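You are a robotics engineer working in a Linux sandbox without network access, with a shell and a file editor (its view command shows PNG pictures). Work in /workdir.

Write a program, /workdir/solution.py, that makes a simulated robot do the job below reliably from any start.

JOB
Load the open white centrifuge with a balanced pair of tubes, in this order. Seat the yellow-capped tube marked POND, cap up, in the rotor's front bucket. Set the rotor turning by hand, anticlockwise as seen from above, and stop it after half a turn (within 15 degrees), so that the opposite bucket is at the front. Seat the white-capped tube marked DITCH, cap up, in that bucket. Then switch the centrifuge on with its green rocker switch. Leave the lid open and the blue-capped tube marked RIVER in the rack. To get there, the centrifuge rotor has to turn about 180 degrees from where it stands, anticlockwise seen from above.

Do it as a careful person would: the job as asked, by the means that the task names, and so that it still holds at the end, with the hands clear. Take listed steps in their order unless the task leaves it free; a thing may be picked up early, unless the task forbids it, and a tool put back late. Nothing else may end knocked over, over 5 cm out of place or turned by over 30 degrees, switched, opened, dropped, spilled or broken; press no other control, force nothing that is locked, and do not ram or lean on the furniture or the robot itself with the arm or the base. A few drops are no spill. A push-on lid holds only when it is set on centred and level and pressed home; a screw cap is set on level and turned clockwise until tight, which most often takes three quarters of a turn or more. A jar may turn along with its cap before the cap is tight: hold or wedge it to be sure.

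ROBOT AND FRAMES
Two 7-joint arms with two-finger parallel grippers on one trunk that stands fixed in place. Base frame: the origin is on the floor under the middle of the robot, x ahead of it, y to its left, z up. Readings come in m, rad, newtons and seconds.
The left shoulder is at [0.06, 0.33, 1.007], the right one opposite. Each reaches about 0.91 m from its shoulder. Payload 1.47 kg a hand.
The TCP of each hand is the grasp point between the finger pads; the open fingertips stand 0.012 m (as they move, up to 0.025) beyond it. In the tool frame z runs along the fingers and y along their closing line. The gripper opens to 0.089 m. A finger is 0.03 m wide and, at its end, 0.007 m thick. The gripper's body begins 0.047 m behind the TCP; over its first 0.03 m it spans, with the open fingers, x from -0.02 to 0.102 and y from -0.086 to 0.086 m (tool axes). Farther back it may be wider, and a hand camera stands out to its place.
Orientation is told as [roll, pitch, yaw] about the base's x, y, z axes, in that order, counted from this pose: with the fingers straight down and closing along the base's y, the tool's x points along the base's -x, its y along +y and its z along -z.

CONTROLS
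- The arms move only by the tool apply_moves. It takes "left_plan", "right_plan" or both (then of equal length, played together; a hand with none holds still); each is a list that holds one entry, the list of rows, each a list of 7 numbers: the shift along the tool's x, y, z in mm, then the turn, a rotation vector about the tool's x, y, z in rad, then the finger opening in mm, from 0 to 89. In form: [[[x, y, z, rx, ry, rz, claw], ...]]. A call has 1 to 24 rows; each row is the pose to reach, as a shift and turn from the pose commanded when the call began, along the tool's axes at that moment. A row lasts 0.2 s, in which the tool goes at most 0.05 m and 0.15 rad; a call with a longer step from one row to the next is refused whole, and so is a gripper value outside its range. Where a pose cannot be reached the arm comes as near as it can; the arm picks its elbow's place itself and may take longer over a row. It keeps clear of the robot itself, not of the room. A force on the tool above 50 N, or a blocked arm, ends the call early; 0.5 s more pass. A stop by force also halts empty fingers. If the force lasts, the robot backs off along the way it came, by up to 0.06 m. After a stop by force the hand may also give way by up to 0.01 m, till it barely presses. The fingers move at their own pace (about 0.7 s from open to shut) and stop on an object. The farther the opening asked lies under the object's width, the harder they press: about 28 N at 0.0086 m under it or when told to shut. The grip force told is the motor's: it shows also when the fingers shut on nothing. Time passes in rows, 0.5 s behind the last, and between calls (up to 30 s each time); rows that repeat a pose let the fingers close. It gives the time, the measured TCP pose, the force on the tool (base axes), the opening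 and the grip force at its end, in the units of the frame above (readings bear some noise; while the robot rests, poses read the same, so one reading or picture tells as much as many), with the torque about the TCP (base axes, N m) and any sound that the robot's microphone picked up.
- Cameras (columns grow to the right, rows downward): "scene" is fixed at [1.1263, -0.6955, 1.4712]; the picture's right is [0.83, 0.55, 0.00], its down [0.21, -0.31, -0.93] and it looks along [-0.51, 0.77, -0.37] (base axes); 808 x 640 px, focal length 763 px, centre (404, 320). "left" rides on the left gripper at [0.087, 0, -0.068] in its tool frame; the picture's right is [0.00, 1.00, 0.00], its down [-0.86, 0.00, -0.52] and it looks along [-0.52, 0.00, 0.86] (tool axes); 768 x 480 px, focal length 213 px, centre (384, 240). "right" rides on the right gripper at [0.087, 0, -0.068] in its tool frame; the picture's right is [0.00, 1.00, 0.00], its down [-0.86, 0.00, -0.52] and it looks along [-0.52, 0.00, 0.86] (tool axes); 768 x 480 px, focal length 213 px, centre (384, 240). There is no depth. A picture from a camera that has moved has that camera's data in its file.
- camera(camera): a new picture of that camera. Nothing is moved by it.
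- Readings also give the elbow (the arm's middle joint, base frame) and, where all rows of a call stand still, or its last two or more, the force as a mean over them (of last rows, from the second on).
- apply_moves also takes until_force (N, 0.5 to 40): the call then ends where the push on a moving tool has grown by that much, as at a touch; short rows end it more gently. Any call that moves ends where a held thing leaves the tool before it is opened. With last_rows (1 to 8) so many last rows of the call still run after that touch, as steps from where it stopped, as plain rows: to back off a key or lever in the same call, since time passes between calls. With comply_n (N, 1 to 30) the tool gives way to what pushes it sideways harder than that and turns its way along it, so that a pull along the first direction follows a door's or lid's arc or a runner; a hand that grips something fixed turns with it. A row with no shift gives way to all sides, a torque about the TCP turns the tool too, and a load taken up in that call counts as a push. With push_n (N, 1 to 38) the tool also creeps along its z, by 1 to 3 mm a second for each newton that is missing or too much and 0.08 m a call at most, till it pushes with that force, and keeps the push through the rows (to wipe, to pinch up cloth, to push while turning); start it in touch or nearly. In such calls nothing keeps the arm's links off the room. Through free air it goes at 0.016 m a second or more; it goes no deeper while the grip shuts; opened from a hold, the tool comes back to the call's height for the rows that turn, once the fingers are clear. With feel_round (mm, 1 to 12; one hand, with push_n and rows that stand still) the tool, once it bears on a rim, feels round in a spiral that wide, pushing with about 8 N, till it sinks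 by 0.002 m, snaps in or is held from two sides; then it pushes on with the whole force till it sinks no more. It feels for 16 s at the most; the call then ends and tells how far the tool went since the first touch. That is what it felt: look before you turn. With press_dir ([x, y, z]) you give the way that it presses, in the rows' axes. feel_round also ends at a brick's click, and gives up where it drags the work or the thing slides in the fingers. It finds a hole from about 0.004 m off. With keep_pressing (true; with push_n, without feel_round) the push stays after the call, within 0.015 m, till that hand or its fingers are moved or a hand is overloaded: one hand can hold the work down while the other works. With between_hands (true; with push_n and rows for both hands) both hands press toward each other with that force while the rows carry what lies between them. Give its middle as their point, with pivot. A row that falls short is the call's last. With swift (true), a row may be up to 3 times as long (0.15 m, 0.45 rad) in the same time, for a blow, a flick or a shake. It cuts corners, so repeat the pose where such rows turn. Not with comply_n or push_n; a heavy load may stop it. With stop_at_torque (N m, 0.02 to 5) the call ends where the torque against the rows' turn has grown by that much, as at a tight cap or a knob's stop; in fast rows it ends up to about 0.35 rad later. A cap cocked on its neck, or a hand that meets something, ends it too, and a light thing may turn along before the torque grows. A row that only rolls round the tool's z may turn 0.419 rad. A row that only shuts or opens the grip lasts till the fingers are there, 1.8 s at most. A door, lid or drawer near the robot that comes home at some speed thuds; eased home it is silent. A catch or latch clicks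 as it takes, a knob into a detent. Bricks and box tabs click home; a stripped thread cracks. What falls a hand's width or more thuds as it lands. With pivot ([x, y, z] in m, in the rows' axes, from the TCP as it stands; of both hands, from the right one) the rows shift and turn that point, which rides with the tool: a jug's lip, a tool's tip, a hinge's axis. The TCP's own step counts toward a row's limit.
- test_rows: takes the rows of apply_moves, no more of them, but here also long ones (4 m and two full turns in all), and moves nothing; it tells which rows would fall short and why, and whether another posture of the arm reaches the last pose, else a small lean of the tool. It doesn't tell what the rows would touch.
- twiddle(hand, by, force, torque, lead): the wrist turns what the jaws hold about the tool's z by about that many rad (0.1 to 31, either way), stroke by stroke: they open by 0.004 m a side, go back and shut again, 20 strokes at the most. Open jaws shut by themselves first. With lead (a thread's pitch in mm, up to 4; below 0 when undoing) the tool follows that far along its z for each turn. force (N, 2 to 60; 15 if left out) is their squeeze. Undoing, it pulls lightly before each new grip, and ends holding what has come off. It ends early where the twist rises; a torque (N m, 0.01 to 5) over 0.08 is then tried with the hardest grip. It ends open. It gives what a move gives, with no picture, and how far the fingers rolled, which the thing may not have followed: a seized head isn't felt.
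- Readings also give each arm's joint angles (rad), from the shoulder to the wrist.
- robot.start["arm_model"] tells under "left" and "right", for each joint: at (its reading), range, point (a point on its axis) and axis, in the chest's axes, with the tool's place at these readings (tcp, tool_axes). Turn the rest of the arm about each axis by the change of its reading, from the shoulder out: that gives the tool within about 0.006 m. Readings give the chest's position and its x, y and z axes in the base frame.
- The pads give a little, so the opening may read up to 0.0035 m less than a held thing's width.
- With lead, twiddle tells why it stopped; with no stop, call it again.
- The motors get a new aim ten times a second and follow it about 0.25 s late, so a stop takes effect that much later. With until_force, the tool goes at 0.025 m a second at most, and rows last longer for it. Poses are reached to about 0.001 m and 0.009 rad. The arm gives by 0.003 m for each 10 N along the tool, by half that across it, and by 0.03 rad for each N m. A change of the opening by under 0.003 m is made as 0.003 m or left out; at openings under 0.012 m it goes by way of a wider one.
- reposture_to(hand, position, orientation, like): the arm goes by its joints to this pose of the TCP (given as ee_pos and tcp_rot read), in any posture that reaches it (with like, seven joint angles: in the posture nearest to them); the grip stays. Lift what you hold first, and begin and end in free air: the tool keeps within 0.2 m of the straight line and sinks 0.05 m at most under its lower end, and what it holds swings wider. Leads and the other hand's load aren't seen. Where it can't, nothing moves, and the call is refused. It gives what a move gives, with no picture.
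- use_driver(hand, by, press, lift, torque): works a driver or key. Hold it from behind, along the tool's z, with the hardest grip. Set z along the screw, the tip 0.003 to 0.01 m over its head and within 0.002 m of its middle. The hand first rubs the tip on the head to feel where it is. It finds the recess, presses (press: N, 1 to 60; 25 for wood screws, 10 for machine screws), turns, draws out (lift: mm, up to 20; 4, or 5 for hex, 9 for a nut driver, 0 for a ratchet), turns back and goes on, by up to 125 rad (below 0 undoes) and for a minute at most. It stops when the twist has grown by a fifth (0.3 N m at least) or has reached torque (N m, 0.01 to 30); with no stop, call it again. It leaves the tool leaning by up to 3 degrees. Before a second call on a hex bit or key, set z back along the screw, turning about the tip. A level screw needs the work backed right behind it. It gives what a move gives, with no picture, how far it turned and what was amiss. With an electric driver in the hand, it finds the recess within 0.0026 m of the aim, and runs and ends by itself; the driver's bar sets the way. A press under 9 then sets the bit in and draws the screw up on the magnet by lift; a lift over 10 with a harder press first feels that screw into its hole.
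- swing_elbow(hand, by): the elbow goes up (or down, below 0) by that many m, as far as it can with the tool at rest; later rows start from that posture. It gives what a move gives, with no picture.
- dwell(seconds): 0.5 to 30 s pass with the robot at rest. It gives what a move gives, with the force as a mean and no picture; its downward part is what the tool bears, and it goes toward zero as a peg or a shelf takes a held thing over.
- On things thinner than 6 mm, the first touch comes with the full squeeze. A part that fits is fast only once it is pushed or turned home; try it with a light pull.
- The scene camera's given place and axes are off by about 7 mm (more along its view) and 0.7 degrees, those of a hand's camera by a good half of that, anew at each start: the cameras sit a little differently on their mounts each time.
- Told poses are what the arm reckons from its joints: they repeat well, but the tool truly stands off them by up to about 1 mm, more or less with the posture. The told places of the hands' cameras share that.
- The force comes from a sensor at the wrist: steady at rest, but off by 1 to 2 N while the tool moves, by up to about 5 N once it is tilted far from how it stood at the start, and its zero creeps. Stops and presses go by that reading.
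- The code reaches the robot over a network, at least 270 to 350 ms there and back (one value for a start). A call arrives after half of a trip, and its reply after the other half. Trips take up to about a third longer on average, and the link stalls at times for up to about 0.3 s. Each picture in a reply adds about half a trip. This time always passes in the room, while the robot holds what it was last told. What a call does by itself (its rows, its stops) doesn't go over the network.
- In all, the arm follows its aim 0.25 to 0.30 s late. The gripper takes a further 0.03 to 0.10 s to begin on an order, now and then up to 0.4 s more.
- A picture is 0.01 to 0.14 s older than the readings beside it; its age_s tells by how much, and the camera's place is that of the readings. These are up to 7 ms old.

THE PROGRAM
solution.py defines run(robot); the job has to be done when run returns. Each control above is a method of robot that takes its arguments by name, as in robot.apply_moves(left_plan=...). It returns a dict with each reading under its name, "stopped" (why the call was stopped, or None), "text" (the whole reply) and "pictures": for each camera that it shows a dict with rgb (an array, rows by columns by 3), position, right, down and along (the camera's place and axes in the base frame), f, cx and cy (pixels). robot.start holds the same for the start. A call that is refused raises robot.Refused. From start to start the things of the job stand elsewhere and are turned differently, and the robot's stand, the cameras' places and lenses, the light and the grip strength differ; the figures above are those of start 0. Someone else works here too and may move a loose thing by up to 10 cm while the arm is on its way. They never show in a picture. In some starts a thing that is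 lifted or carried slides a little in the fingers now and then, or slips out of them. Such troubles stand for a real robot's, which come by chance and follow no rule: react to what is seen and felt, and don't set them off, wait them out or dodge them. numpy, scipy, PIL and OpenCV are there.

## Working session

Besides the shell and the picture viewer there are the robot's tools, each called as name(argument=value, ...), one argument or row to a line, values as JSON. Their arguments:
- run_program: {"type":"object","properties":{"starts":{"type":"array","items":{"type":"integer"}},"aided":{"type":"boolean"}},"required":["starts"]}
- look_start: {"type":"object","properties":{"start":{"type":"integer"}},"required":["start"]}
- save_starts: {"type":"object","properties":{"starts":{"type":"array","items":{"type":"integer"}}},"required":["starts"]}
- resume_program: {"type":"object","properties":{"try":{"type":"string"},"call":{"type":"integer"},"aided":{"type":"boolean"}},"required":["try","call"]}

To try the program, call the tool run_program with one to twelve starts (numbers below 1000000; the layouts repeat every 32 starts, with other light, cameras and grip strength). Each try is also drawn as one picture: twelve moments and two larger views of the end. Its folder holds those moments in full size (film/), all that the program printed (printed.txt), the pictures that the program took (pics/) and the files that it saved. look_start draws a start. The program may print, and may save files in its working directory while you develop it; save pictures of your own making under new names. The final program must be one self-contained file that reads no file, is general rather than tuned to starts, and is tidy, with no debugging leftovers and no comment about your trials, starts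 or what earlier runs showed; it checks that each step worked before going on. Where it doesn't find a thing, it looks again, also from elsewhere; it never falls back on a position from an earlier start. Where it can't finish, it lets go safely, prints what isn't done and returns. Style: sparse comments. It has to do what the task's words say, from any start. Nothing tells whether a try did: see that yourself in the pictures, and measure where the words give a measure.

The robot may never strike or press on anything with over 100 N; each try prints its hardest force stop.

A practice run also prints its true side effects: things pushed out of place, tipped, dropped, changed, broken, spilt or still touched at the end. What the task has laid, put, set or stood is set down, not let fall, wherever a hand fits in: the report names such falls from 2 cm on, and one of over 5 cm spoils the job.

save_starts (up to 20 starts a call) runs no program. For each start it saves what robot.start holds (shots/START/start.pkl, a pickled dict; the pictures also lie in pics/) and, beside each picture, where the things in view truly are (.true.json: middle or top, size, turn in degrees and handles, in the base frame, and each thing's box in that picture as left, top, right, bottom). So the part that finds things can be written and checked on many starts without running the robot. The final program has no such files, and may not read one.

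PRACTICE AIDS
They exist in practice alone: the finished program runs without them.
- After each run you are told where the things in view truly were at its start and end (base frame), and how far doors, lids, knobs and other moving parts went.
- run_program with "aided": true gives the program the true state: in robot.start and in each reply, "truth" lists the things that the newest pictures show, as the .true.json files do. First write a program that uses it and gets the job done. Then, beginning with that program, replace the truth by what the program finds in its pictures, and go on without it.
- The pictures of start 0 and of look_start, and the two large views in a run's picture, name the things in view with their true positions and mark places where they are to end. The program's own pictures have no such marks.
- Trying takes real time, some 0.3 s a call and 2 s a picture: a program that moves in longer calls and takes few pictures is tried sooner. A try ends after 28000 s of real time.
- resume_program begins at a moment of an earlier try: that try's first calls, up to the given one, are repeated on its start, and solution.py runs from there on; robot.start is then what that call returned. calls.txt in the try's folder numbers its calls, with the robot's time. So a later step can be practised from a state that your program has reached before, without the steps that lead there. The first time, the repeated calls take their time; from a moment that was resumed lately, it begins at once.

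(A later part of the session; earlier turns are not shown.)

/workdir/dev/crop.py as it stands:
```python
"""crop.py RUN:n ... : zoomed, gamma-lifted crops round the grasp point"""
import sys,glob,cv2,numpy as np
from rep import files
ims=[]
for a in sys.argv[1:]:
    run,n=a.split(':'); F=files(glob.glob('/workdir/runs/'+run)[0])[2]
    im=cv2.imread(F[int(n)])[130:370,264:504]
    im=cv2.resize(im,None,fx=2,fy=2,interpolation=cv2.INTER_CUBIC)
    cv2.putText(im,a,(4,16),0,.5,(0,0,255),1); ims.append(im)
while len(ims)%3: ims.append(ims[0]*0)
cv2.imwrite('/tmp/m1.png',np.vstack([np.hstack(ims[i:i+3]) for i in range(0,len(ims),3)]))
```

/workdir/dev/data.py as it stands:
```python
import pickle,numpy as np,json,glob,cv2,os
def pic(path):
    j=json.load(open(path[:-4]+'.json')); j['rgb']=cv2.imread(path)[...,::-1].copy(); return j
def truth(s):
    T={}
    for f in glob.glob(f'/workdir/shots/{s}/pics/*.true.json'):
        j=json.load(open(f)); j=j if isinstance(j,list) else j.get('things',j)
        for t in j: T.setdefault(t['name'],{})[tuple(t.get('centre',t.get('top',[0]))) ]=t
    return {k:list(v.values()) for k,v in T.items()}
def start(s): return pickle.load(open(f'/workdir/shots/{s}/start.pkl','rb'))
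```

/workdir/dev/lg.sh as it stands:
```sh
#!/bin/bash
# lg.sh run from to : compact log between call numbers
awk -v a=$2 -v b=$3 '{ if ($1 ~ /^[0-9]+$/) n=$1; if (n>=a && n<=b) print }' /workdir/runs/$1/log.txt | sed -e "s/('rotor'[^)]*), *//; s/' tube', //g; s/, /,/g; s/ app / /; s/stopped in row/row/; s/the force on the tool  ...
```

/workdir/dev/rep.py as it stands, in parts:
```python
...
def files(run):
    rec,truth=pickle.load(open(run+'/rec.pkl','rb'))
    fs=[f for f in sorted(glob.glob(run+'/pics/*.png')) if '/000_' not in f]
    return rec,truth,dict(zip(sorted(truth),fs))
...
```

```bash
cd /workdir; dev/lg.sh 021_start8 70 92 170 | grep -v "find_rotor\|mount_e"; cd dev; python3 crop.py 021_start10:11 021_start10:14 021_start10:15 2>/dev/null || python3 -c "
from rep import *
print(files('/workdir/runs/021_start10')[2].keys())"
```

```text
 70 t155.6 l [0.5495,0.0023,1.2547] R(h-76 t64) F [-0.1,0.9,1.7] w 0.032 q [2.3,-1.1,-1.1,1.8,-0.7,0.8,-0.3] 
 71 pic left [([0.95,0.218,1.079],0),([0.56,-0.039,1.196],0),([0.777,-0.067,0.973],0)]
 find_cap (white) -> [0.5602,-0.0378,1.2565]
 72 t157.8 l [0.5504,0.0017,1.2563] R(h-76 t64) F [0.0,1.1,1.7] w 0.032 q [2.3,-1.1,-1.1,1.7,-0.7,0.8,-0.3] 
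 73 t158.8 l [0.5505,0.0033,1.2562] R(h-76 t64) F [0.1,0.8,1.5] w 0.032 q [2.3,-1.1,-1.1,1.7,-0.7,0.8,-0.3] 
 74 t164.4 l [0.5587,-0.03,1.2566] R(h-76 t64) F [0.0,1.0,1.6] w 0.032 q [2.4,-1.0,-1.2,1.7,-0.7,0.8,-0.3] 
 75 pic left [([0.95,0.218,1.079],0),([0.559,-0.039,1.196],0),([0.777,-0.067,0.973],0)]
 find_cap (white) -> None
 76 t166.7 l [0.5505,0.004,1.2558] R(h-77 t64) F [0.2,0.9,1.6] w 0.032 q [2.3,-1.1,-1.1,1.7,-0.7,0.8,-0.4] 
< take False
 77 t168.1 l [0.5503,0.0038,1.2559] R(h-77 t64) F [0.2,0.8,1.5] w 0.0399 q [2.3,-1.1,-1.1,1.7,-0.7,0.8,-0.4] 
 78 t169.9 l [0.5315,0.0815,1.256] R(h-77 t64) F [0.1,0.5,1.5] w 0.0399 q [2.1,-1.2,-1.0,1.9,-0.6,0.9,-0.4] 
 79 pic right [([0.95,0.218,1.079],0),([0.559,-0.039,1.196],0),([0.777,-0.067,0.973],0)]
 find_cap (white) -> [0.5594,-0.0391,1.2558]
 find_foot () -> None
 80 t171.6 r [0.556,-0.0461,1.2119] R(h67 t64) F [-0.3,0.2,-0.3] w 0.0156 q [-0.5,-0.2,0.7,1.9,1.3,1.0,-1.5] 
 81 t173.3 l [0.54,0.0357,1.2559] R(h-76 t64) F [0.5,1.2,1.7] w 0.032 q [2.2,-1.1,-1.1,1.8,-0.7,0.8,-0.4] 
> take (left,white,[0.5584,-0.0393,1.2567],R(h-76 t64),0.0040,[-0.0082,0.034,-0.0])
 82 t174.5 l [0.5484,0.0012,1.2562] R(h-77 t64) F [-0.1,1.1,1.6] w 0.032 q [2.3,-1.1,-1.1,1.8,-0.7,0.8,-0.3] 
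 83 pic left [([0.95,0.218,1.079],0),([0.559,-0.04,1.197],0),([0.777,-0.067,0.973],0)]
 find_cap (white) -> [0.5593,-0.0384,1.2567]
 84 t176.0 l [0.55,0.0034,1.2565] R(h-76 t64) F [0.3,1.0,1.7] w 0.032 q [2.3,-1.1,-1.1,1.7,-0.7,0.8,-0.4] 
 85 t181.6 l [0.5579,-0.0317,1.2567] R(h-76 t64) F [0.4,1.4,2.0] w 0.0316 q [2.4,-1.0,-1.2,1.7,-0.7,0.8,-0.3] 
 86 pic left [([0.95,0.218,1.079],0),([0.559,-0.04,1.197],0),([0.777,-0.067,0.973],0)]
 find_cap (white) -> [0.5607,-0.0416,1.2509]
 87 t184.1 l [0.5579,-0.0323,1.2553] R(h-76 t64) F [0.4,1.9,3.8] w 0.0316 q [2.4,-1.0,-1.2,1.7,-0.7,0.7,-0.3] STOP row 6 (left hand): until
 88 t185.7 l [0.5579,-0.0325,1.255] R(h-76 t64) F [-0.4,1.1,1.7] w 0.0201 q [2.4,-1.0,-1.2,1.7,-0.7,0.7,-0.3] 
< take True
 89 t187.1 r [0.5566,-0.0465,1.2112] R(h67 t64) F [0.0,0.2,0.2] w 0.032 q [-0.5,-0.2,0.7,1.9,1.3,1.0,-1.5] 
 90 t188.5 r [0.5564,-0.0479,1.1756] R(h68 t64) F [-0.2,0.1,0.4] w 0.032 q [-0.5,-0.2,0.7,2.0,1.3,1.0,-1.6] 
 91 t190.1 r [0.5567,-0.0485,1.1748] R(h67 t64) F [-1.8,0.2,0.3] w 0.016 q [-0.5,-0.2,0.7,2.0,1.3,1.0,-1.6] 
 92 t191.5 l [0.5584,-0.0323,1.2554] R(h-76 t64) F [0.0,1.0,1.7] w 0.0325 q [2.4,-1.0,-1.2,1.7,-0.7,0.7,-0.3] 
dict_keys([3, 4, 6, 8, 11, 15, 21, 24, 27, 34, 37, 40, 46, 49, 52, 59, 62, 65])
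```

```bash
cd /workdir; grep mount_error runs/021_start10/log.txt | tail -2; grep find_rotor runs/021_start10/log.txt | head -2; python3 -c "
import cv2,numpy as np,glob,pickle
a=cv2.imread('runs/021_start5/pics/000_scene.png')
f=sorted(glob.glob('runs/021_start5/film/*'))
b=cv2.imread(f[1]); b=cv2.resize(b,(1024,640))[:,108:-108]
cv2.imwrite('/tmp/m1.png',np.hstack([a,b]))
s=pickle.load(open('shots/5/start.pkl','rb'))
print({k:v for k,v in s.items() if 'elbow' in k or 'chest' in k}); print(s['arm_model']['left']); print(s['pictures']['scene']['position'])
"
```

```text
     mount_error () -> [0.0008, 0.0044, -0.001, 0.0002, 0.0003, 0.0062] 0.18s
     mount_error () -> [0.0008, 0.0044, -0.001, 0.0002, 0.0003, 0.0062] 0.19s
     find_rotor () -> (Frame([0.8444 0.2699 0.9117] 0.4), -0.0035) 0.12s
{'left_elbow': [0.0971, 0.277, 1.298], 'right_elbow': [-0.0109, -0.44, 1.274], 'chest position': [-0.0, 0.0, 1.0069], 'chest axes': [[1.0, 0.0004, 0.0], [-0.0004, 1.0, 0.0], [0.0, 0.0, 1.0]]}
{'at': [0.90076, 0.04102, 0.06824, 1.28299, -0.00314, 1.81706, -2.17154], 'range': [[-3.05433, 3.05433], [-2.02458, 2.05949], [-3.05433, 3.05433], [-0.05236, 3.15905], [-3.05433, 3.05433], [-1.65806, 3.10669], [-3.05433, 3.05433]], 'point': [[0.06, 0.33, 0.0], [0.06, 0.33, 0.0], [0.0675, 0.3206, 0.2928], [0.0972, 0.2773, 0.2906], [0.2748, 0.0194, 0.4494], [0.2748, 0.0194, 0.4494], [0.318, -0.0432, 0.3524]], 'axis': [[0.0, 0.0, -1.0], [0.7839, 0.6209, 0.0], [-0.0255, 0.0322, -0.9992], [0.8243, 0.5661, -0.0028], [-0.5496, 0.799, -0.2442], [0.8239, 0.5668, 0.0002], [-0.0004, 0.0003, 1.0]], 'slides': [False, False, False, False, False, False, False], 'tcp': [0.318, -0.0433, 0.2026], 'tool_axes': [[-1.0, -0.0017, -0.0004], [-0.0017, 1.0, -0.0003], [0.0004, -0.0003, -1.0]]}
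[1.1332 0.1367 1.4038]
```

View /tmp/m1.png

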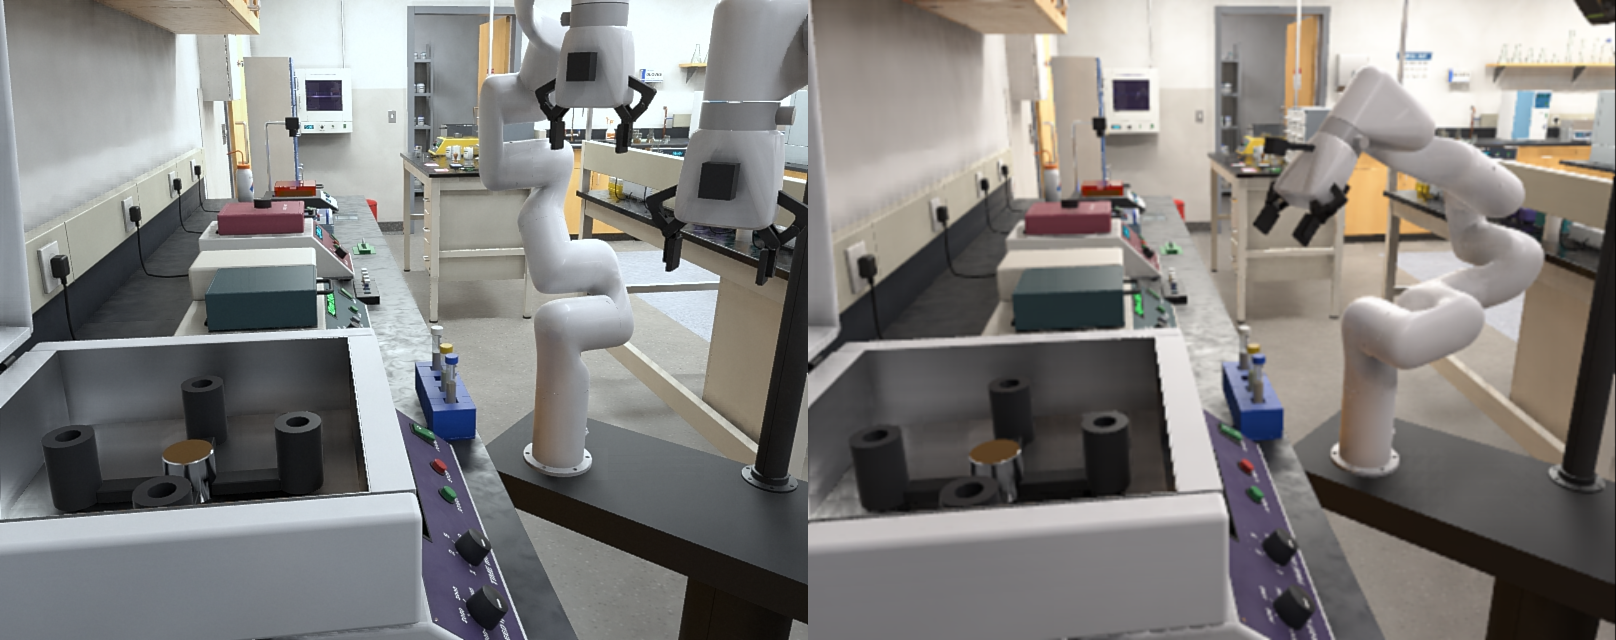

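```bash
cd /workdir/dev; wc -l src/*; cat src/a_base.py src/b_view.py
```

```text
  104 src/a_base.py
  150 src/b_view.py
  215 src/c_find.py
  201 src/d_hand.py
  387 src/e_job.py
 1057 total
"""Load the centrifuge with two opposite tubes and switch it on."""
import itertools

import cv2
import numpy as np
from scipy import ndimage
from scipy.optimize import least_squares
from scipy.spatial.transform import Rotation

UP = np.array([0.0, 0.0, 1.0])
DEG = np.pi / 180
HANDS = ("left", "right")

# Hand camera in tool axes: its place, and the picture's right, down and along.
MOUNT = np.array([0.0865, 0.0, -0.0678])
MOUNT_AXES = np.array([[0, 1, 0], [-0.8556, 0, -0.5176], [-0.5176, 0, 0.8556]]).T

# Centrifuge axes: origin on the bench under the rotor's axis, x toward the lid.
ROTOR_RADIUS = 0.110
BUCKET_TOP = 0.175
BUCKET_DEPTH = 0.065
HOLE_RADIUS = 0.0115
RIM_TOP = 0.200
CASE_HALF = 0.210
START_BUTTON = np.array([-0.274, -0.030, 0.061])
STOP_BUTTON = np.array([-0.274, -0.090, 0.061])
ROCKER = np.array([-0.266, -0.165, 0.067])
ROCKER_ON = np.array([-0.275, -0.165, 0.061])
DISPLAY = np.array([-0.226, 0.0, 0.083])
PANEL_INWARD = np.array([0.62, 0.0, -0.78])

RACK_HALF = np.array([0.095, 0.032])
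RACK_TOP = 0.050
RACK_DEPTH = 0.046
RACK_SLOTS = (-0.063, -0.021, 0.021, 0.063)
TUBE_LENGTH = 0.118
TUBE_RADIUS = 0.008
CAP_RADIUS = 0.010

FLAT, STEEP = 64 * DEG, 30 * DEG  # leans at which the hand's camera sees the foot of a held tube
FLATTEST = 82 * DEG
ON_CAP, UNDER_CAP, LOW = 0.010, 0.029, 0.048  # holds on a tube, down from its top
PINCH = 0.008  # how far beyond the TCP a tube lies between the pads
HANGING = np.array([[0.026, 0, 0.013], [-0.091, 0, 0.027]])  # in tool axes: a tube whose cap rests on the pads
APPROACH = 32  # opening in mm
TRAVEL_HEIGHT = 0.29
REACH = 0.635  # from shoulder to wrist


class Unfinished(Exception):
    """The job cannot go on."""


class Dropped(Unfinished):
    """The tube has left the fingers."""


def unit(v):
    return v / np.linalg.norm(v, axis=-1, keepdims=True)


def wrap(angle, period=2 * np.pi):
    return (angle + period / 2) % period - period / 2


def level(heading):
    return np.stack([np.cos(heading), np.sin(heading), np.zeros_like(heading, float)], -1)


def bearing(v):
    return np.arctan2(v[1], v[0])


def turned(rotation_vector):
    return Rotation.from_rotvec(rotation_vector).as_matrix()


def tool_axes(heading, tilt):
    """Fingers leaning by tilt from straight down toward heading, camera on top."""
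    z = np.sin(tilt) * level(heading) - np.cos(tilt) * UP
    x = np.cos(tilt) * level(heading) + np.sin(tilt) * UP
    return np.column_stack([x, np.cross(z, x), z])


def heading_of(axes):
    return bearing(np.cross(UP, axes[:, 1]))


def tilt_of(axes):
    return np.arccos(-axes[2, 2])


class Frame:
    """A place and a heading."""

    def __init__(self, origin, heading):
        self.origin, self.heading = np.array(origin, float), heading
        self.axes = turned(heading * UP)

    def to_base(self, local):
        return self.origin + np.asarray(local) @ self.axes.T

    def to_local(self, point):
        return (np.asarray(point) - self.origin) @ self.axes
def sample(image, pixels):
    return ndimage.map_coordinates(image, [pixels[..., 1], pixels[..., 0]], order=1, mode="nearest")


def balanced(rgb):
    """The picture scaled so that its light grey things come out at (1, 1, 1)."""
    rgb = rgb.astype(np.float32) + 4
    pixels = rgb[::4, ::4].reshape(-1, 3)
    grey = pixels[pixels.min(1) > 0.7 * pixels.max(1)]
    if len(grey) < 200:
        grey = pixels
    light = grey[grey.sum(1) >= np.percentile(grey.sum(1), 80)]
    return rgb / np.median(light, axis=0)


class View:
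    """A picture with its camera; error is the mount's shift and turn in camera axes."""

    def __init__(self, picture, error=np.zeros(6), in_tool=False):
        self.picture = picture
        told = np.column_stack([picture["right"], picture["down"], picture["along"]])
        place, told = (MOUNT, MOUNT_AXES) if in_tool else (np.array(picture["position"]), told)
        self.place = place + told @ error[:3]
        self.axes = told @ turned(error[3:])
        self.focal = picture["f"]
        self.centre = np.array([picture["cx"], picture["cy"]]) - 0.5
        self.size = np.array(picture["rgb"].shape[1::-1])
        self._maps = {}

    def project(self, points):
        local = (np.asarray(points) - self.place) @ self.axes
        return self.centre + self.focal * local[..., :2] / np.maximum(local[..., 2:], 1e-3)

    def ray(self, pixels):
        flat = (np.asarray(pixels, float) - self.centre) / self.focal
        return unit(np.concatenate([flat, np.ones_like(flat[..., :1])], -1) @ self.axes.T)

    def on_plane(self, pixels, point, normal=UP):
        rays = self.ray(pixels)
        return self.place + rays * (((point - self.place) @ normal) / (rays @ normal))[..., None]

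    def inside(self, pixels, margin=3):
        return np.all((pixels > margin) & (pixels < self.size - 1 - margin), axis=-1)

    def map(self, name):
        """Log brightness, or how much each pixel has of a colour (above 0: it has it)."""
        if not self._maps:
            plain = cv2.GaussianBlur(balanced(self.picture["rgb"]), (0, 0), 0.6).transpose(2, 0, 1)
            r, g, b = np.log(plain)
            light = np.log(plain.mean(0))
            top = np.maximum(np.maximum(r, g), b)
            lit = top + 2.0
            self._maps = {
                "light": light,
                "plain white": plain.min(0),
                "plain yellow": plain[:2].mean(0) - plain[2],
                "purple": np.minimum.reduce([r - g + 0.01, b - r - 0.07, b - g - 0.12, lit]),
                "red": np.minimum.reduce([r - g - 0.35, r - b - 0.20, lit]),
                "green": np.minimum.reduce([g - r - 0.20, g - b - 0.10, lit]),
                "blue": np.minimum.reduce([b - g - 0.55, g - r - 0.15, lit]),
                "yellow": np.minimum.reduce([g - b - 0.55, 0.45 - (r - g), r - g + 0.1, top + 1.8]),
                "white": np.minimum(0.3 - top + np.minimum(np.minimum(r, g), b), light + 0.8),
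            }
        return self._maps[name]

    def at(self, name, points):
        return sample(self.map(name), self.project(points))

    def share(self, name, points):
        return np.mean((self.at(name, points) > 0) & self.inside(self.project(points)), axis=-1)


def blobs(mask, least):
    """Pixel lists of the connected patches, largest first."""
    count, labels, stats, _ = cv2.connectedComponentsWithStats(mask.astype(np.uint8))
    found = sorted((i for i in range(1, count) if stats[i, 4] >= least), key=lambda i: -stats[i, 4])
    return [np.argwhere(labels == i)[:, ::-1] for i in found[:12]]


def fit_outline(image, outline, start, spread, reaches=(4, 2.5, 2)):
    """Lay outline(x) = (pixels, normals) on edges that rise along the normals.

    Returns x and, for each outline point, the rise found there (0 if it lies off the outline).
    """
    start, spread = np.array(start, float), np.array(spread, float)
    x = start
    for reach in reaches:
        pixels, normals = outline(x)
        steps = np.arange(-reach, reach + 0.01, 0.25)
        line = pixels[:, None] + steps[:, None] * normals[:, None]
        rise = sample(image, line + normals[:, None]) - sample(image, line - normals[:, None])
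        peak = np.maximum(rise.max(1), 1e-6)
        near = np.abs(steps - steps[rise.argmax(1), None]) < 1.3
        weight = np.maximum(rise - 0.5 * peak[:, None], 0) * near + 1e-12
        edges = pixels + normals * (weight @ steps / weight.sum(1))[:, None]
        trust = np.clip(peak / np.percentile(peak, 60), 0, 1)

        def misses(x):
            return np.sum((outline(x)[0] - edges) * normals, axis=1)

        x = least_squares(lambda x: np.r_[trust * misses(x), 0.6 * (x - start) / spread], x,
                          x_scale=spread, loss="soft_l1", f_scale=0.5, max_nfev=12).x
    return x, peak * (np.abs(misses(x)) < 1.0)


def finger_edges(width):
    """Points on the open fingers' outline in tool axes, and points just outside of it."""
    inner, share = width / 2, np.linspace(0, 1, 10)[:, None]
    edges = [((-0.014, inner, -0.020), (-0.014, inner, 0.008), (-1, 0, 0)),
             ((-0.011, inner, 0.011), (0.011, inner, 0.011), (0, 0, 1)),
             ((0.015, inner + 0.0075, -0.006), (0.015, inner + 0.0075, 0.009), (0, 1, 0)),
             ((0.015, inner + 0.003, 0.012), (0.015, inner + 0.006, 0.012), (0, 0, 1))]
    points, tangents, outward = [], [], []
    for (a, b, out), side in itertools.product(edges, ([1, 1, 1], [1, -1, 1])):
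        a, b = np.multiply(a, side), np.multiply(b, side)
        points.append(a + share * (b - a))
        tangents.append(np.tile(unit(b - a), (len(share), 1)))
        outward.append(np.tile(np.multiply(out, side), (len(share), 1)))
    return np.vstack(points), np.vstack(tangents), np.vstack(outward)


def drawn(view, points, tangents, outward):
    """Pixels of edge points with their picture normals, which point outward."""
    pixels = view.project(points)
    normals = unit(view.project(points + 1e-4 * tangents) - pixels)[..., ::-1] * [1, -1]
    side = np.sum(normals * (view.project(points + 1e-4 * outward) - pixels), axis=-1, keepdims=True)
    return pixels, normals * np.where(side < 0, -1, 1)


def mount_error(pictures, width):
    """How the hand camera sits on its mount, from the outline of the wide open fingers."""
    brightest = np.max([p["rgb"].mean(2) for p in pictures], axis=0)
    image = np.log(cv2.GaussianBlur(brightest, (0, 0), 0.6) + 25)
    edges = finger_edges(width)

    def outline(error):
        return drawn(View(pictures[0], error, in_tool=True), *edges)

    across = np.arange(-24, 25)
    shifts = np.stack(np.meshgrid(across, across), -1).reshape(-1, 1, 2)
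    best = (-np.inf, None)
    for depth in np.arange(-0.012, 0.0121, 0.001):
        pixels, normals = outline(np.array([0, 0, depth, 0, 0, 0]))
        pixels, normals = pixels[::2] + shifts, normals[::2]
        inner = sample(image, pixels - 1.5 * normals)
        score = np.minimum(sample(image, pixels + 1.5 * normals) - inner, 0.5).mean(1) - 0.3 * inner.mean(1)
        if score.max() > best[0]:
            best = (score.max(), np.r_[-shifts[score.argmax(), 0] * (0.105 - depth) / pictures[0]["f"], depth])
    error, rise = fit_outline(image, outline, np.r_[best[1], 0, 0, 0], [0.01] * 3 + [0.002] * 3)
    return error if np.mean(rise > 0.1) > 0.6 else None
```

```bash
cd /workdir/dev; cat src/c_find.py src/d_hand.py
```

```text
def find_case(view):
    """The centrifuge, from the red button between green button and rocker on the purple panel."""
    purple = cv2.morphologyEx((view.map("purple") > 0).astype(np.uint8), cv2.MORPH_OPEN, np.ones((3, 3)))
    near = cv2.dilate(purple, np.ones((31, 31))) > 0
    reds, greens = ([b.mean(0) for b in blobs((view.map(c) > 0) & near, 6)] for c in ("red", "green"))
    marks = np.array([START_BUTTON, STOP_BUTTON, ROCKER])
    panel = np.array([(x, y, 0.055 + 0.8 * (x + 0.262)) for x in (-0.275, -0.262, -0.25)
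                      for y in (-0.135, -0.12, -0.06, 0.0, 0.02, 0.115)])
    best = (0.0, None)
    for red, (button, rocker) in itertools.product(reds, itertools.permutations(greens, 2)):
        seen = np.array([button, red, rocker])
        if np.linalg.norm(0.55 * button + 0.45 * rocker - red) > 0.15 * np.linalg.norm(rocker - button):
            continue
        if view.ray(seen)[:, 2].max() > -0.2:
            continue
        ends = view.on_plane(seen[[0, 2]], view.place - UP) - view.place
        ends = view.place + ends * np.linalg.norm(marks[0] - marks[2]) / np.linalg.norm(ends[0] - ends[1])
        heading = bearing(ends[0] - ends[1]) - np.pi / 2
        origin = ends[0] - turned(heading * UP) @ marks[0]
        fit = least_squares(lambda x: (view.project(Frame(x[:3], x[3]).to_base(marks)) - seen).ravel(),
                            np.r_[origin, heading])
        case, span = Frame(fit.x[:3], wrap(fit.x[3])), np.linalg.norm(rocker - button)
        share, miss = view.share("purple", case.to_base(panel)), np.abs(fit.fun).max()
        score = share * span / (1 + miss)
        if share > 0.45 and miss < 0.5 + 0.02 * span and score > best[0]:
            best = (score, case)
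    return best


def circle(centre, radius, angles, axis=UP, toward=(1.0, 0.0, 0.0)):
    """Points, tangents and outward directions of a circle; angle 0 lies toward the given direction."""
    second = unit(np.cross(axis, toward))
    outward = np.cos(angles)[:, None] * np.cross(second, axis) + np.sin(angles)[:, None] * second
    return centre + radius * outward, np.cross(axis, outward), outward


def bucket_places(angle):
    """The four bucket mouths in the centrifuge's axes; angle 0 is the front, growing anticlockwise."""
    return BUCKET_TOP * UP - ROTOR_RADIUS * level(angle + np.arange(4) * np.pi / 2)


def find_rotor(view, case, slack):
    """The centrifuge set right by the black bucket holes, and the angle of the foremost bucket."""
    half, window = 190, int(slack * 1000)
    grid = np.dstack([*np.mgrid[-half:half + 1, -half:half + 1] / 1000, np.full((2 * half + 1,) * 2, BUCKET_TOP)])
    light = view.at("light", case.to_base(grid))
    ring = np.rint(16 * level(np.arange(8) * np.pi / 4)[:, :2]).astype(int)
    smooth = cv2.blur(light, (5, 5))
    holes = np.maximum(np.min([np.roll(smooth, r, (0, 1)) for r in ring], axis=0) - cv2.blur(light, (13, 13)), 0)
    best = (-np.inf,)
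    for scale in 1 + 3 * np.arange(-slack, slack + 1e-6, 0.004 if slack > 0.01 else slack):
        for angle in np.arange(-45, 45) * DEG:
            spots = np.rint(1000 * scale * bucket_places(angle)[:, :2]).astype(int) + half
            each = np.array([holes[i - window:i + window + 1, j - window:j + window + 1] for i, j in spots])
            total = each.sum(0)
            i, j = np.unravel_index(total.argmax(), total.shape)
            if total[i, j] > best[0]:
                best = (total[i, j], scale, angle, (i - window) / 1000, (j - window) / 1000, each[:, i, j])
    _, scale, angle, x, y, each = best
    empty = each > max(0.2, 0.45 * each.max())
    if empty.sum() < (3 if slack > 0.01 else 2):
        return None
    origin = view.place + (case.to_base([x, y, BUCKET_TOP]) - view.place) / scale - BUCKET_TOP * UP
    around = np.arange(24) * np.pi / 12

    def outline(x):
        mouths = Frame(x[:3], case.heading).to_base(bucket_places(x[3]))[empty]
        return drawn(view, *map(np.vstack, zip(*(circle(m, HOLE_RADIUS, around) for m in mouths))))

    fit, rise = fit_outline(view.map("light"), outline, np.r_[origin, angle], [0.01, 0.01, 0.01, 0.1])
    if np.mean(rise > 0.1) < 0.6:
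        return None
    return Frame(fit[:3], case.heading), wrap(fit[3], np.pi / 2)


def find_rack(view, bench):
    """The blue rack as a frame whose x runs along its row of holes, with a score."""
    corners = np.array(list(itertools.product(*zip(-RACK_HALF, RACK_HALF), (0.0, RACK_TOP))))
    deck = np.array([(x, y, RACK_TOP) for x in np.linspace(-0.086, 0.086, 17) for y in (-0.023, 0.023)])
    image = -np.clip(view.map("blue"), -0.4, 0.15)
    share = np.linspace(0.1, 0.9, 9)[:, None, None]
    best = (0.0, None)
    for blob in blobs(cv2.morphologyEx((view.map("blue") > 0).astype(np.uint8), cv2.MORPH_CLOSE, np.ones((7, 7))), 200):
        if view.ray(blob)[:, 2].max() > -0.2:
            continue
        flat = view.on_plane(blob, (bench + 0.7 * RACK_TOP) * UP)[:, :2].astype(np.float32)
        middle, sides, turn = cv2.minAreaRect(flat)
        if not (0.15 < max(sides) < 0.3 and 0.04 < min(sides) < 0.16):
            continue
        x = np.r_[middle, (turn + 90 * (sides[1] > sides[0])) * DEG]
        for reaches in ((16, 8), (4, 2)):
            seen = view.project(Frame([*x[:2], bench], x[2]).to_base(corners)).astype(np.float32)
            hull = cv2.convexHull(seen, returnPoints=False).ravel()

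            def outline(x):
                ends = view.project(Frame([*x[:2], bench], x[2]).to_base(corners[hull]))
                edges = np.roll(ends, -1, axis=0) - ends
                normals = unit(edges)[:, ::-1] * [1, -1]
                normals *= np.sign(np.sum(normals * (ends - ends.mean(0)), axis=1, keepdims=True))
                return (ends + share * edges).reshape(-1, 2), np.tile(normals, (len(share), 1))

            x, rise = fit_outline(image, outline, x, [0.03, 0.03, 0.3], reaches)
        rack = Frame([*x[:2], bench], x[2])
        pixels, normals = outline(x)
        bounded = np.mean((sample(view.map("blue"), pixels + 3 * normals) < 0)
                          & (sample(view.map("blue"), pixels - 3 * normals) > 0))
        score = bounded * view.share("blue", rack.to_base(deck))
        if score > max(best[0], 0.35):
            best = (score, rack)
    return best


def find_cap(view, colour, guess, slack, axis=UP, free=0.0003):
    """The middle of a cap's top within slack of guess; its height may be off by about free."""
    steps = np.arange(-slack, slack + 1e-6, 0.001)
    away = view.place - guess
    angles = np.linspace(55, 305, 30) * DEG
    rim, tangents, outward = circle(np.zeros(3), CAP_RADIUS, angles, axis, away)
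    image = -view.map("plain " + colour)
    spots = guess + np.array([(x, y, 0) for x in steps for y in steps])[:, None]
    inner, outer = (sample(image, view.project(spots + k * rim)) for k in (0.8, 1.2))
    face = np.vstack([0.3 * rim[::5], 0.7 * rim[::3]])
    score = np.clip(outer - inner, -0.1, 0.3).mean(1) * view.share(colour, spots + face)
    top, rise = fit_outline(image, lambda x: drawn(view, x + rim, tangents, outward),
                            spots[score.argmax(), 0], [0.005, 0.005, free], (3, 2))
    if np.mean(rise > 0.05) < 0.55 or view.share(colour, top + face) < 0.7:
        return None
    return top


def find_foot(view, top, heading):
    """The middle of a hanging tube's foot, which shows light against a dark hole."""
    image = -np.clip(view.map("light"), -2.2, -0.9)
    arc = np.linspace(-1, 1, 14) * 0.89
    heights = np.linspace(0.0, 0.05, 7)[:, None]

    def foot_at(x):
        return top + np.r_[x, -np.sqrt(TUBE_LENGTH ** 2 - x @ x)] @ turned(heading * UP).T

    def outline(x):
        foot = foot_at(x)
        axis = unit(top - foot)
        sight = view.place - foot
        sight = sight - axis * (sight @ axis)
        graze = np.arccos(min(TUBE_RADIUS / np.linalg.norm(sight), 0.9))
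        parts = [circle(foot, TUBE_RADIUS, arc * graze, axis, sight)]
        for point, _, out in zip(*circle(foot, TUBE_RADIUS, np.array([-graze, graze]), axis, sight)):
            parts.append((point + heights * axis, np.tile(axis, (len(heights), 1)), np.tile(out, (len(heights), 1))))
        return drawn(view, *map(np.vstack, zip(*parts)))

    def contrast(x):
        pixels, normals = outline(x)
        rise = sample(image, pixels + 1.5 * normals) - sample(image, pixels - 1.5 * normals)
        return np.clip(rise, -0.2, 0.6).mean()

    start = max(np.mgrid[-0.056:0.02:0.0016, -0.0144:0.015:0.0016].reshape(2, -1).T, key=contrast)
    x, rise = fit_outline(image, outline, start, [0.01, 0.01], (2.5, 2))
    return foot_at(x) if np.mean(rise > 0.12) > 0.6 else None


def find_held(view, colour, heading, guesses):
    """Top and foot of a held tube that hangs about as one of the guesses has it, and whether the foot was seen."""
    for top, foot in guesses:
        cap = find_cap(view, colour, top, 0.010, unit(top - foot), free=0.0005)
        if cap is not None:
            top, foot = cap, cap + foot - top
            break
    else:
        top, foot = guesses[0]
    seen = find_foot(view, top, heading)
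    return top, foot if seen is None else seen, seen is not None


def find_tubes(view, rack):
    """The caps standing in the rack, as {colour: top}."""
    disc = circle(np.zeros(3), 0.005, np.arange(8) * np.pi / 4)[0]
    slots = rack.to_base([(x, 0, RACK_TOP - RACK_DEPTH + TUBE_LENGTH) for x in RACK_SLOTS])
    tubes = {}
    for colour in ("yellow", "white"):
        for slot in sorted(slots, key=lambda s: -view.share(colour, s + disc)):
            top = find_cap(view, colour, slot, 0.008)
            if top is not None:
                tubes[colour] = top
                break
    blue = max(slots, key=lambda s: min(view.share("blue", s + disc), 0.9) + view.at("light", s + disc).mean())
    if all(np.linalg.norm(blue - top) > 0.02 for top in tubes.values()):
        tubes["blue"] = blue
    return tubes


def find_seated(view, case, front):
    """The tubes that stand in buckets, as {colour: angle of the bucket}."""
    seated = {}
    for colour, quarter in itertools.product(("yellow", "white"), range(4)):
        top = case.to_base(bucket_places(front)[quarter] + (TUBE_LENGTH - BUCKET_DEPTH) * UP)
        if colour not in seated and find_cap(view, colour, top, 0.01, free=0.001) is not None:
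            seated[colour] = front + quarter * np.pi / 2
    return seated


def find_rocker(view, case):
    """Where to press the green rocker."""
    middle, inward = case.to_base(ROCKER), case.axes @ PANEL_INWARD
    for blob in blobs(view.map("green") > 0, 40):
        local = case.to_local(view.on_plane(blob, middle, inward))
        low, high = np.percentile(local, [2, 98], axis=0)
        if np.linalg.norm((low + high) / 2 - ROCKER) < 0.015 and np.all(np.abs((high - low)[:2] - 0.02) < 0.008):
            return case.to_base((low + high) / 2 + ROCKER_ON - ROCKER)
    return None


def display_lit(view, case):
    points = [DISPLAY + (x, y, 0.8 * x) for x in np.linspace(-0.006, 0.006, 9) for y in np.linspace(-0.05, 0.05, 50)]
    points = case.to_base(points)
    return np.mean((view.at("green", points) > 0) & (view.at("light", points) > -1.0)) > 0.04
class Rig:
    """The robot, its hands and its latest readings."""

    def __init__(self, robot):
        self.robot, self.reply = robot, robot.start
        self.hands = [Hand(self, name) for name in HANDS]

    def call(self, control, **arguments):
        self.reply = getattr(self.robot, control)(**arguments)
        holders = [hand for hand in self.hands if hand.tube is not None]
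        for hand in holders:
            if hand.width < 1.5 * TUBE_RADIUS:
                hand.tube = None
        if holders and all(hand.tube is None for hand in holders):
            raise Dropped("the tube slipped out of the fingers")
        return self.reply

    def together(self, poses):
        """Move several hands at once, each straight to its pose."""
        count = min(24, max(len(hand.path([pose], 0.04)) for hand, pose in poses.items()))
        self.call("apply_moves", **{hand.name + "_plan": [hand.rows(hand.path([pose], 0.04, count)[:count])]
                                    for hand, pose in poses.items()})


class Hand:
    """One arm with its gripper and camera. A pose is (place of the TCP, tool axes)."""

    def __init__(self, rig, name):
        self.rig, self.name = rig, name
        start = rig.robot.start
        model = start["arm_model"][name]
        self.shoulder = start["chest position"] + np.array(model["point"][0]) @ np.array(start["chest axes"])
        self.side = np.sign(self.shoulder[1])
        self.roll_sense = np.sign(np.dot(model["axis"][-1], model["tool_axes"][2]))
        self.home = (self.shoulder + [0.27, -0.04 * self.side, 0.29], tool_axes(0.0, 50 * DEG))
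        self.opening = 89
        self.tube = None  # top and foot of a held tube, in tool axes
        self.error, self.open_pictures = None, []
        self.view_of(start["pictures"][name])

    @property
    def place(self):
        return np.array(self.rig.reply[self.name + "_ee_pos"])

    @property
    def axes(self):
        turn = Rotation.from_euler("xyz", self.rig.reply[self.name + "_tcp_rot"])
        return turn.as_matrix() @ np.diag([-1.0, 1.0, -1.0])

    @property
    def width(self):
        return self.rig.reply[self.name + "_grip_width"]

    @property
    def force(self):
        return np.array(self.rig.reply[self.name + "_wrist_force"])

    def view_of(self, picture):
        if self.width > 0.088 and (len(self.open_pictures) < 4 or self.error is None):
            self.open_pictures.append(picture)
            error = mount_error(self.open_pictures, self.width)
            self.error = self.error if error is None else error
        return View(picture, np.zeros(6) if self.error is None else self.error)

    def look(self):
        return self.view_of(self.rig.robot.camera(camera=self.name)["pictures"][self.name])

    def stretch(self, pose):
        """About how far the wrist is from the shoulder in this pose."""
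        place, axes = pose
        return np.linalg.norm(place - 0.247 * axes[:, 2] - 0.076 * axes[:, 0] - self.shoulder)

    def within_reach(self, pose):
        """The pose, drawn toward the shoulder as far as the arm needs."""
        place, axes = pose
        inward = -level(bearing(place - self.shoulder))
        for _ in range(30):
            if self.stretch((place, axes)) > REACH:
                place = place + 0.005 * inward
        return place, axes

    def path(self, poses, step, least=1):
        place, axes, path = self.place, self.axes, []
        for goal, goal_axes in poses:
            turn = Rotation.from_matrix(axes.T @ goal_axes).as_rotvec()
            count = max(least, int(max(np.linalg.norm(goal - place) / step, np.linalg.norm(turn) / 0.12)) + 1)
            path += [(place + (goal - place) * k / count, axes @ turned(turn * k / count)) for k in range(1, count + 1)]
            place, axes = goal, goal_axes
        return path

    def rows(self, poses):
        place, axes = self.place, self.axes
        return [[*(1000 * (p - place) @ axes), *Rotation.from_matrix(axes.T @ a).as_rotvec(), self.opening]
                for p, a in poses]

    def play(self, rows, **options):
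        """Run rows; tells whether they ran to their end."""
        return not self.rig.call("apply_moves", **{self.name + "_plan": [rows]}, **options)["stopped"]

    def miss(self, pose):
        turn = Rotation.from_matrix(self.axes.T @ pose[1]).magnitude()
        return np.linalg.norm(self.place - pose[0]) + 0.1 * turn

    def feel(self, *poses, force=4):
        """Go slowly along the poses; tells whether something was touched on the way."""
        rows = min(24 // len(poses), int(self.miss(poses[-1]) / 0.001) + 1)
        return not self.play(self.rows(self.path(poses, 0.04, rows)[:24]), until_force=force)

    def press(self, direction, travel, force):
        """Creep on till something clicks or pushes back with this force."""
        rest = self.force
        for _ in range(int(travel / 0.002)):
            self.play(self.rows(self.path([(self.place + 0.002 * direction, self.axes)], 0.0003)), until_force=15)
            if "click" in str(self.rig.reply.get("heard")) or np.linalg.norm(self.force - rest) > force:
                break

    def move(self, *poses, opening=None, step=0.04, exact=False):
        """Go through free air along the poses."""
        if opening is not None and self.tube is None:
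            self.opening = opening
        poses = list(poses)
        for _ in range(4):
            count = max([n for n in range(1, len(poses) + 1) if len(self.path(poses[:n], step)) <= 24], default=1)
            path = self.path(poses[:count], step)
            if not self.play(self.rows(path[:24])):
                raise Unfinished(f"the {self.name} arm was stopped: {self.rig.reply['stopped']}")
            if len(path) <= 24:
                if count == len(poses):
                    break
                del poses[:count]
        if self.miss(poses[-1]) > (0.0015 if exact else 0.008):
            self.play(self.rows(self.path(poses[-1:], 0.02)[:24]))
        if self.miss(poses[-1]) > (0.006 if exact else 0.03):
            raise Unfinished(f"the {self.name} hand cannot reach {np.round(poses[-1][0], 2)}")

    def shift(self, offset, **options):
        self.move((self.place + offset, self.axes), **options)

    def grip(self, opening):
        self.opening = opening
        if opening > 0:
            self.tube = None
        self.play([[0, 0, 0, 0, 0, 0, opening]] * 2)

    def clasp(self, top, foot, depth):
        """Take a new hold, depth under its top, on a tube that the other hand has; tells whether that worked."""
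        if self.tube is not None:
            self.grip(APPROACH)
        self.move((top + depth * unit(foot - top) - PINCH * self.axes[:, 2], self.axes), exact=True, step=0.015)
        self.hold(top, foot)
        self.grip(0)
        return self.tube is not None

    def roll_rows(self):
        """Rows that roll the hanging hand till its camera is on the far side."""
        joint = self.rig.reply[self.name + "_joint angles"][-1]
        turns = bearing(self.axes[:, 0]) + np.array([-2, 0, 2]) * np.pi
        turn = min(turns[np.abs(turns) < 4.5], key=lambda a: abs(joint + self.roll_sense * a))
        return [[0, 0, 0, 0, 0, turn * k / 11, self.opening] for k in range(1, 12)]

    def hold(self, top, foot):
        self.tube = (np.array([top, foot]) - self.place) @ self.axes

    def held(self):
        return self.place + self.tube @ self.axes.T

    def hold_depth(self):
        return self.tube[0] @ unit(self.tube[0] - self.tube[1]) + PINCH * np.cos(tilt_of(self.axes))

    def watch(self, view, colour):
        """Note how the tube hangs now, since it may have slid; tells whether its foot was seen."""
        top, foot = self.held()
        guesses = [self.held() + slid * unit(foot - top) for slid in np.arange(0, max(self.hold_depth() - 0.025, 0.001), 0.005)]
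        *ends, seen = find_held(view, colour, heading_of(self.axes), guesses + [self.place + HANGING @ self.axes.T])
        self.hold(*ends)
        return seen

    def upright(self, heading):
        """Tool axes toward heading in which the held tube hangs plumb, or as nearly as the wrist may."""
        top, foot = self.held()
        axes = turned(np.cross(unit(top - foot), UP)) @ self.axes
        axes = turned((heading - heading_of(axes)) * UP) @ axes
        return axes @ turned([0, min(FLATTEST - tilt_of(axes), 0), 0])

    def with_foot_at(self, point, axes):
        return point - axes @ self.tube[1], axes

    def sink(self, mouth, depth, axes):
        """Lower the held tube into a hole as far as it goes; tells whether it is down."""
        lean = axes @ unit(self.tube[0] - self.tube[1]) * [1, 1, 0]
        first = 0.008
        # The underside of a flat hand passes close outside the centrifuge's rim: if it lands there, draw back a bit.
        for back in (0.0, 0.002, 0.004):
            middle = mouth - back * level(heading_of(axes))
            self.feel(*(self.with_foot_at(middle - d * (UP + lean / 2), axes)
                        for d in (first, depth - 0.008, depth + 0.010)))
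            reached = mouth[2] - self.held()[1, 2]
            if not 0.012 < reached < depth - 0.012:
                break
            first = reached - 0.004
        return reached > depth - 0.019
```

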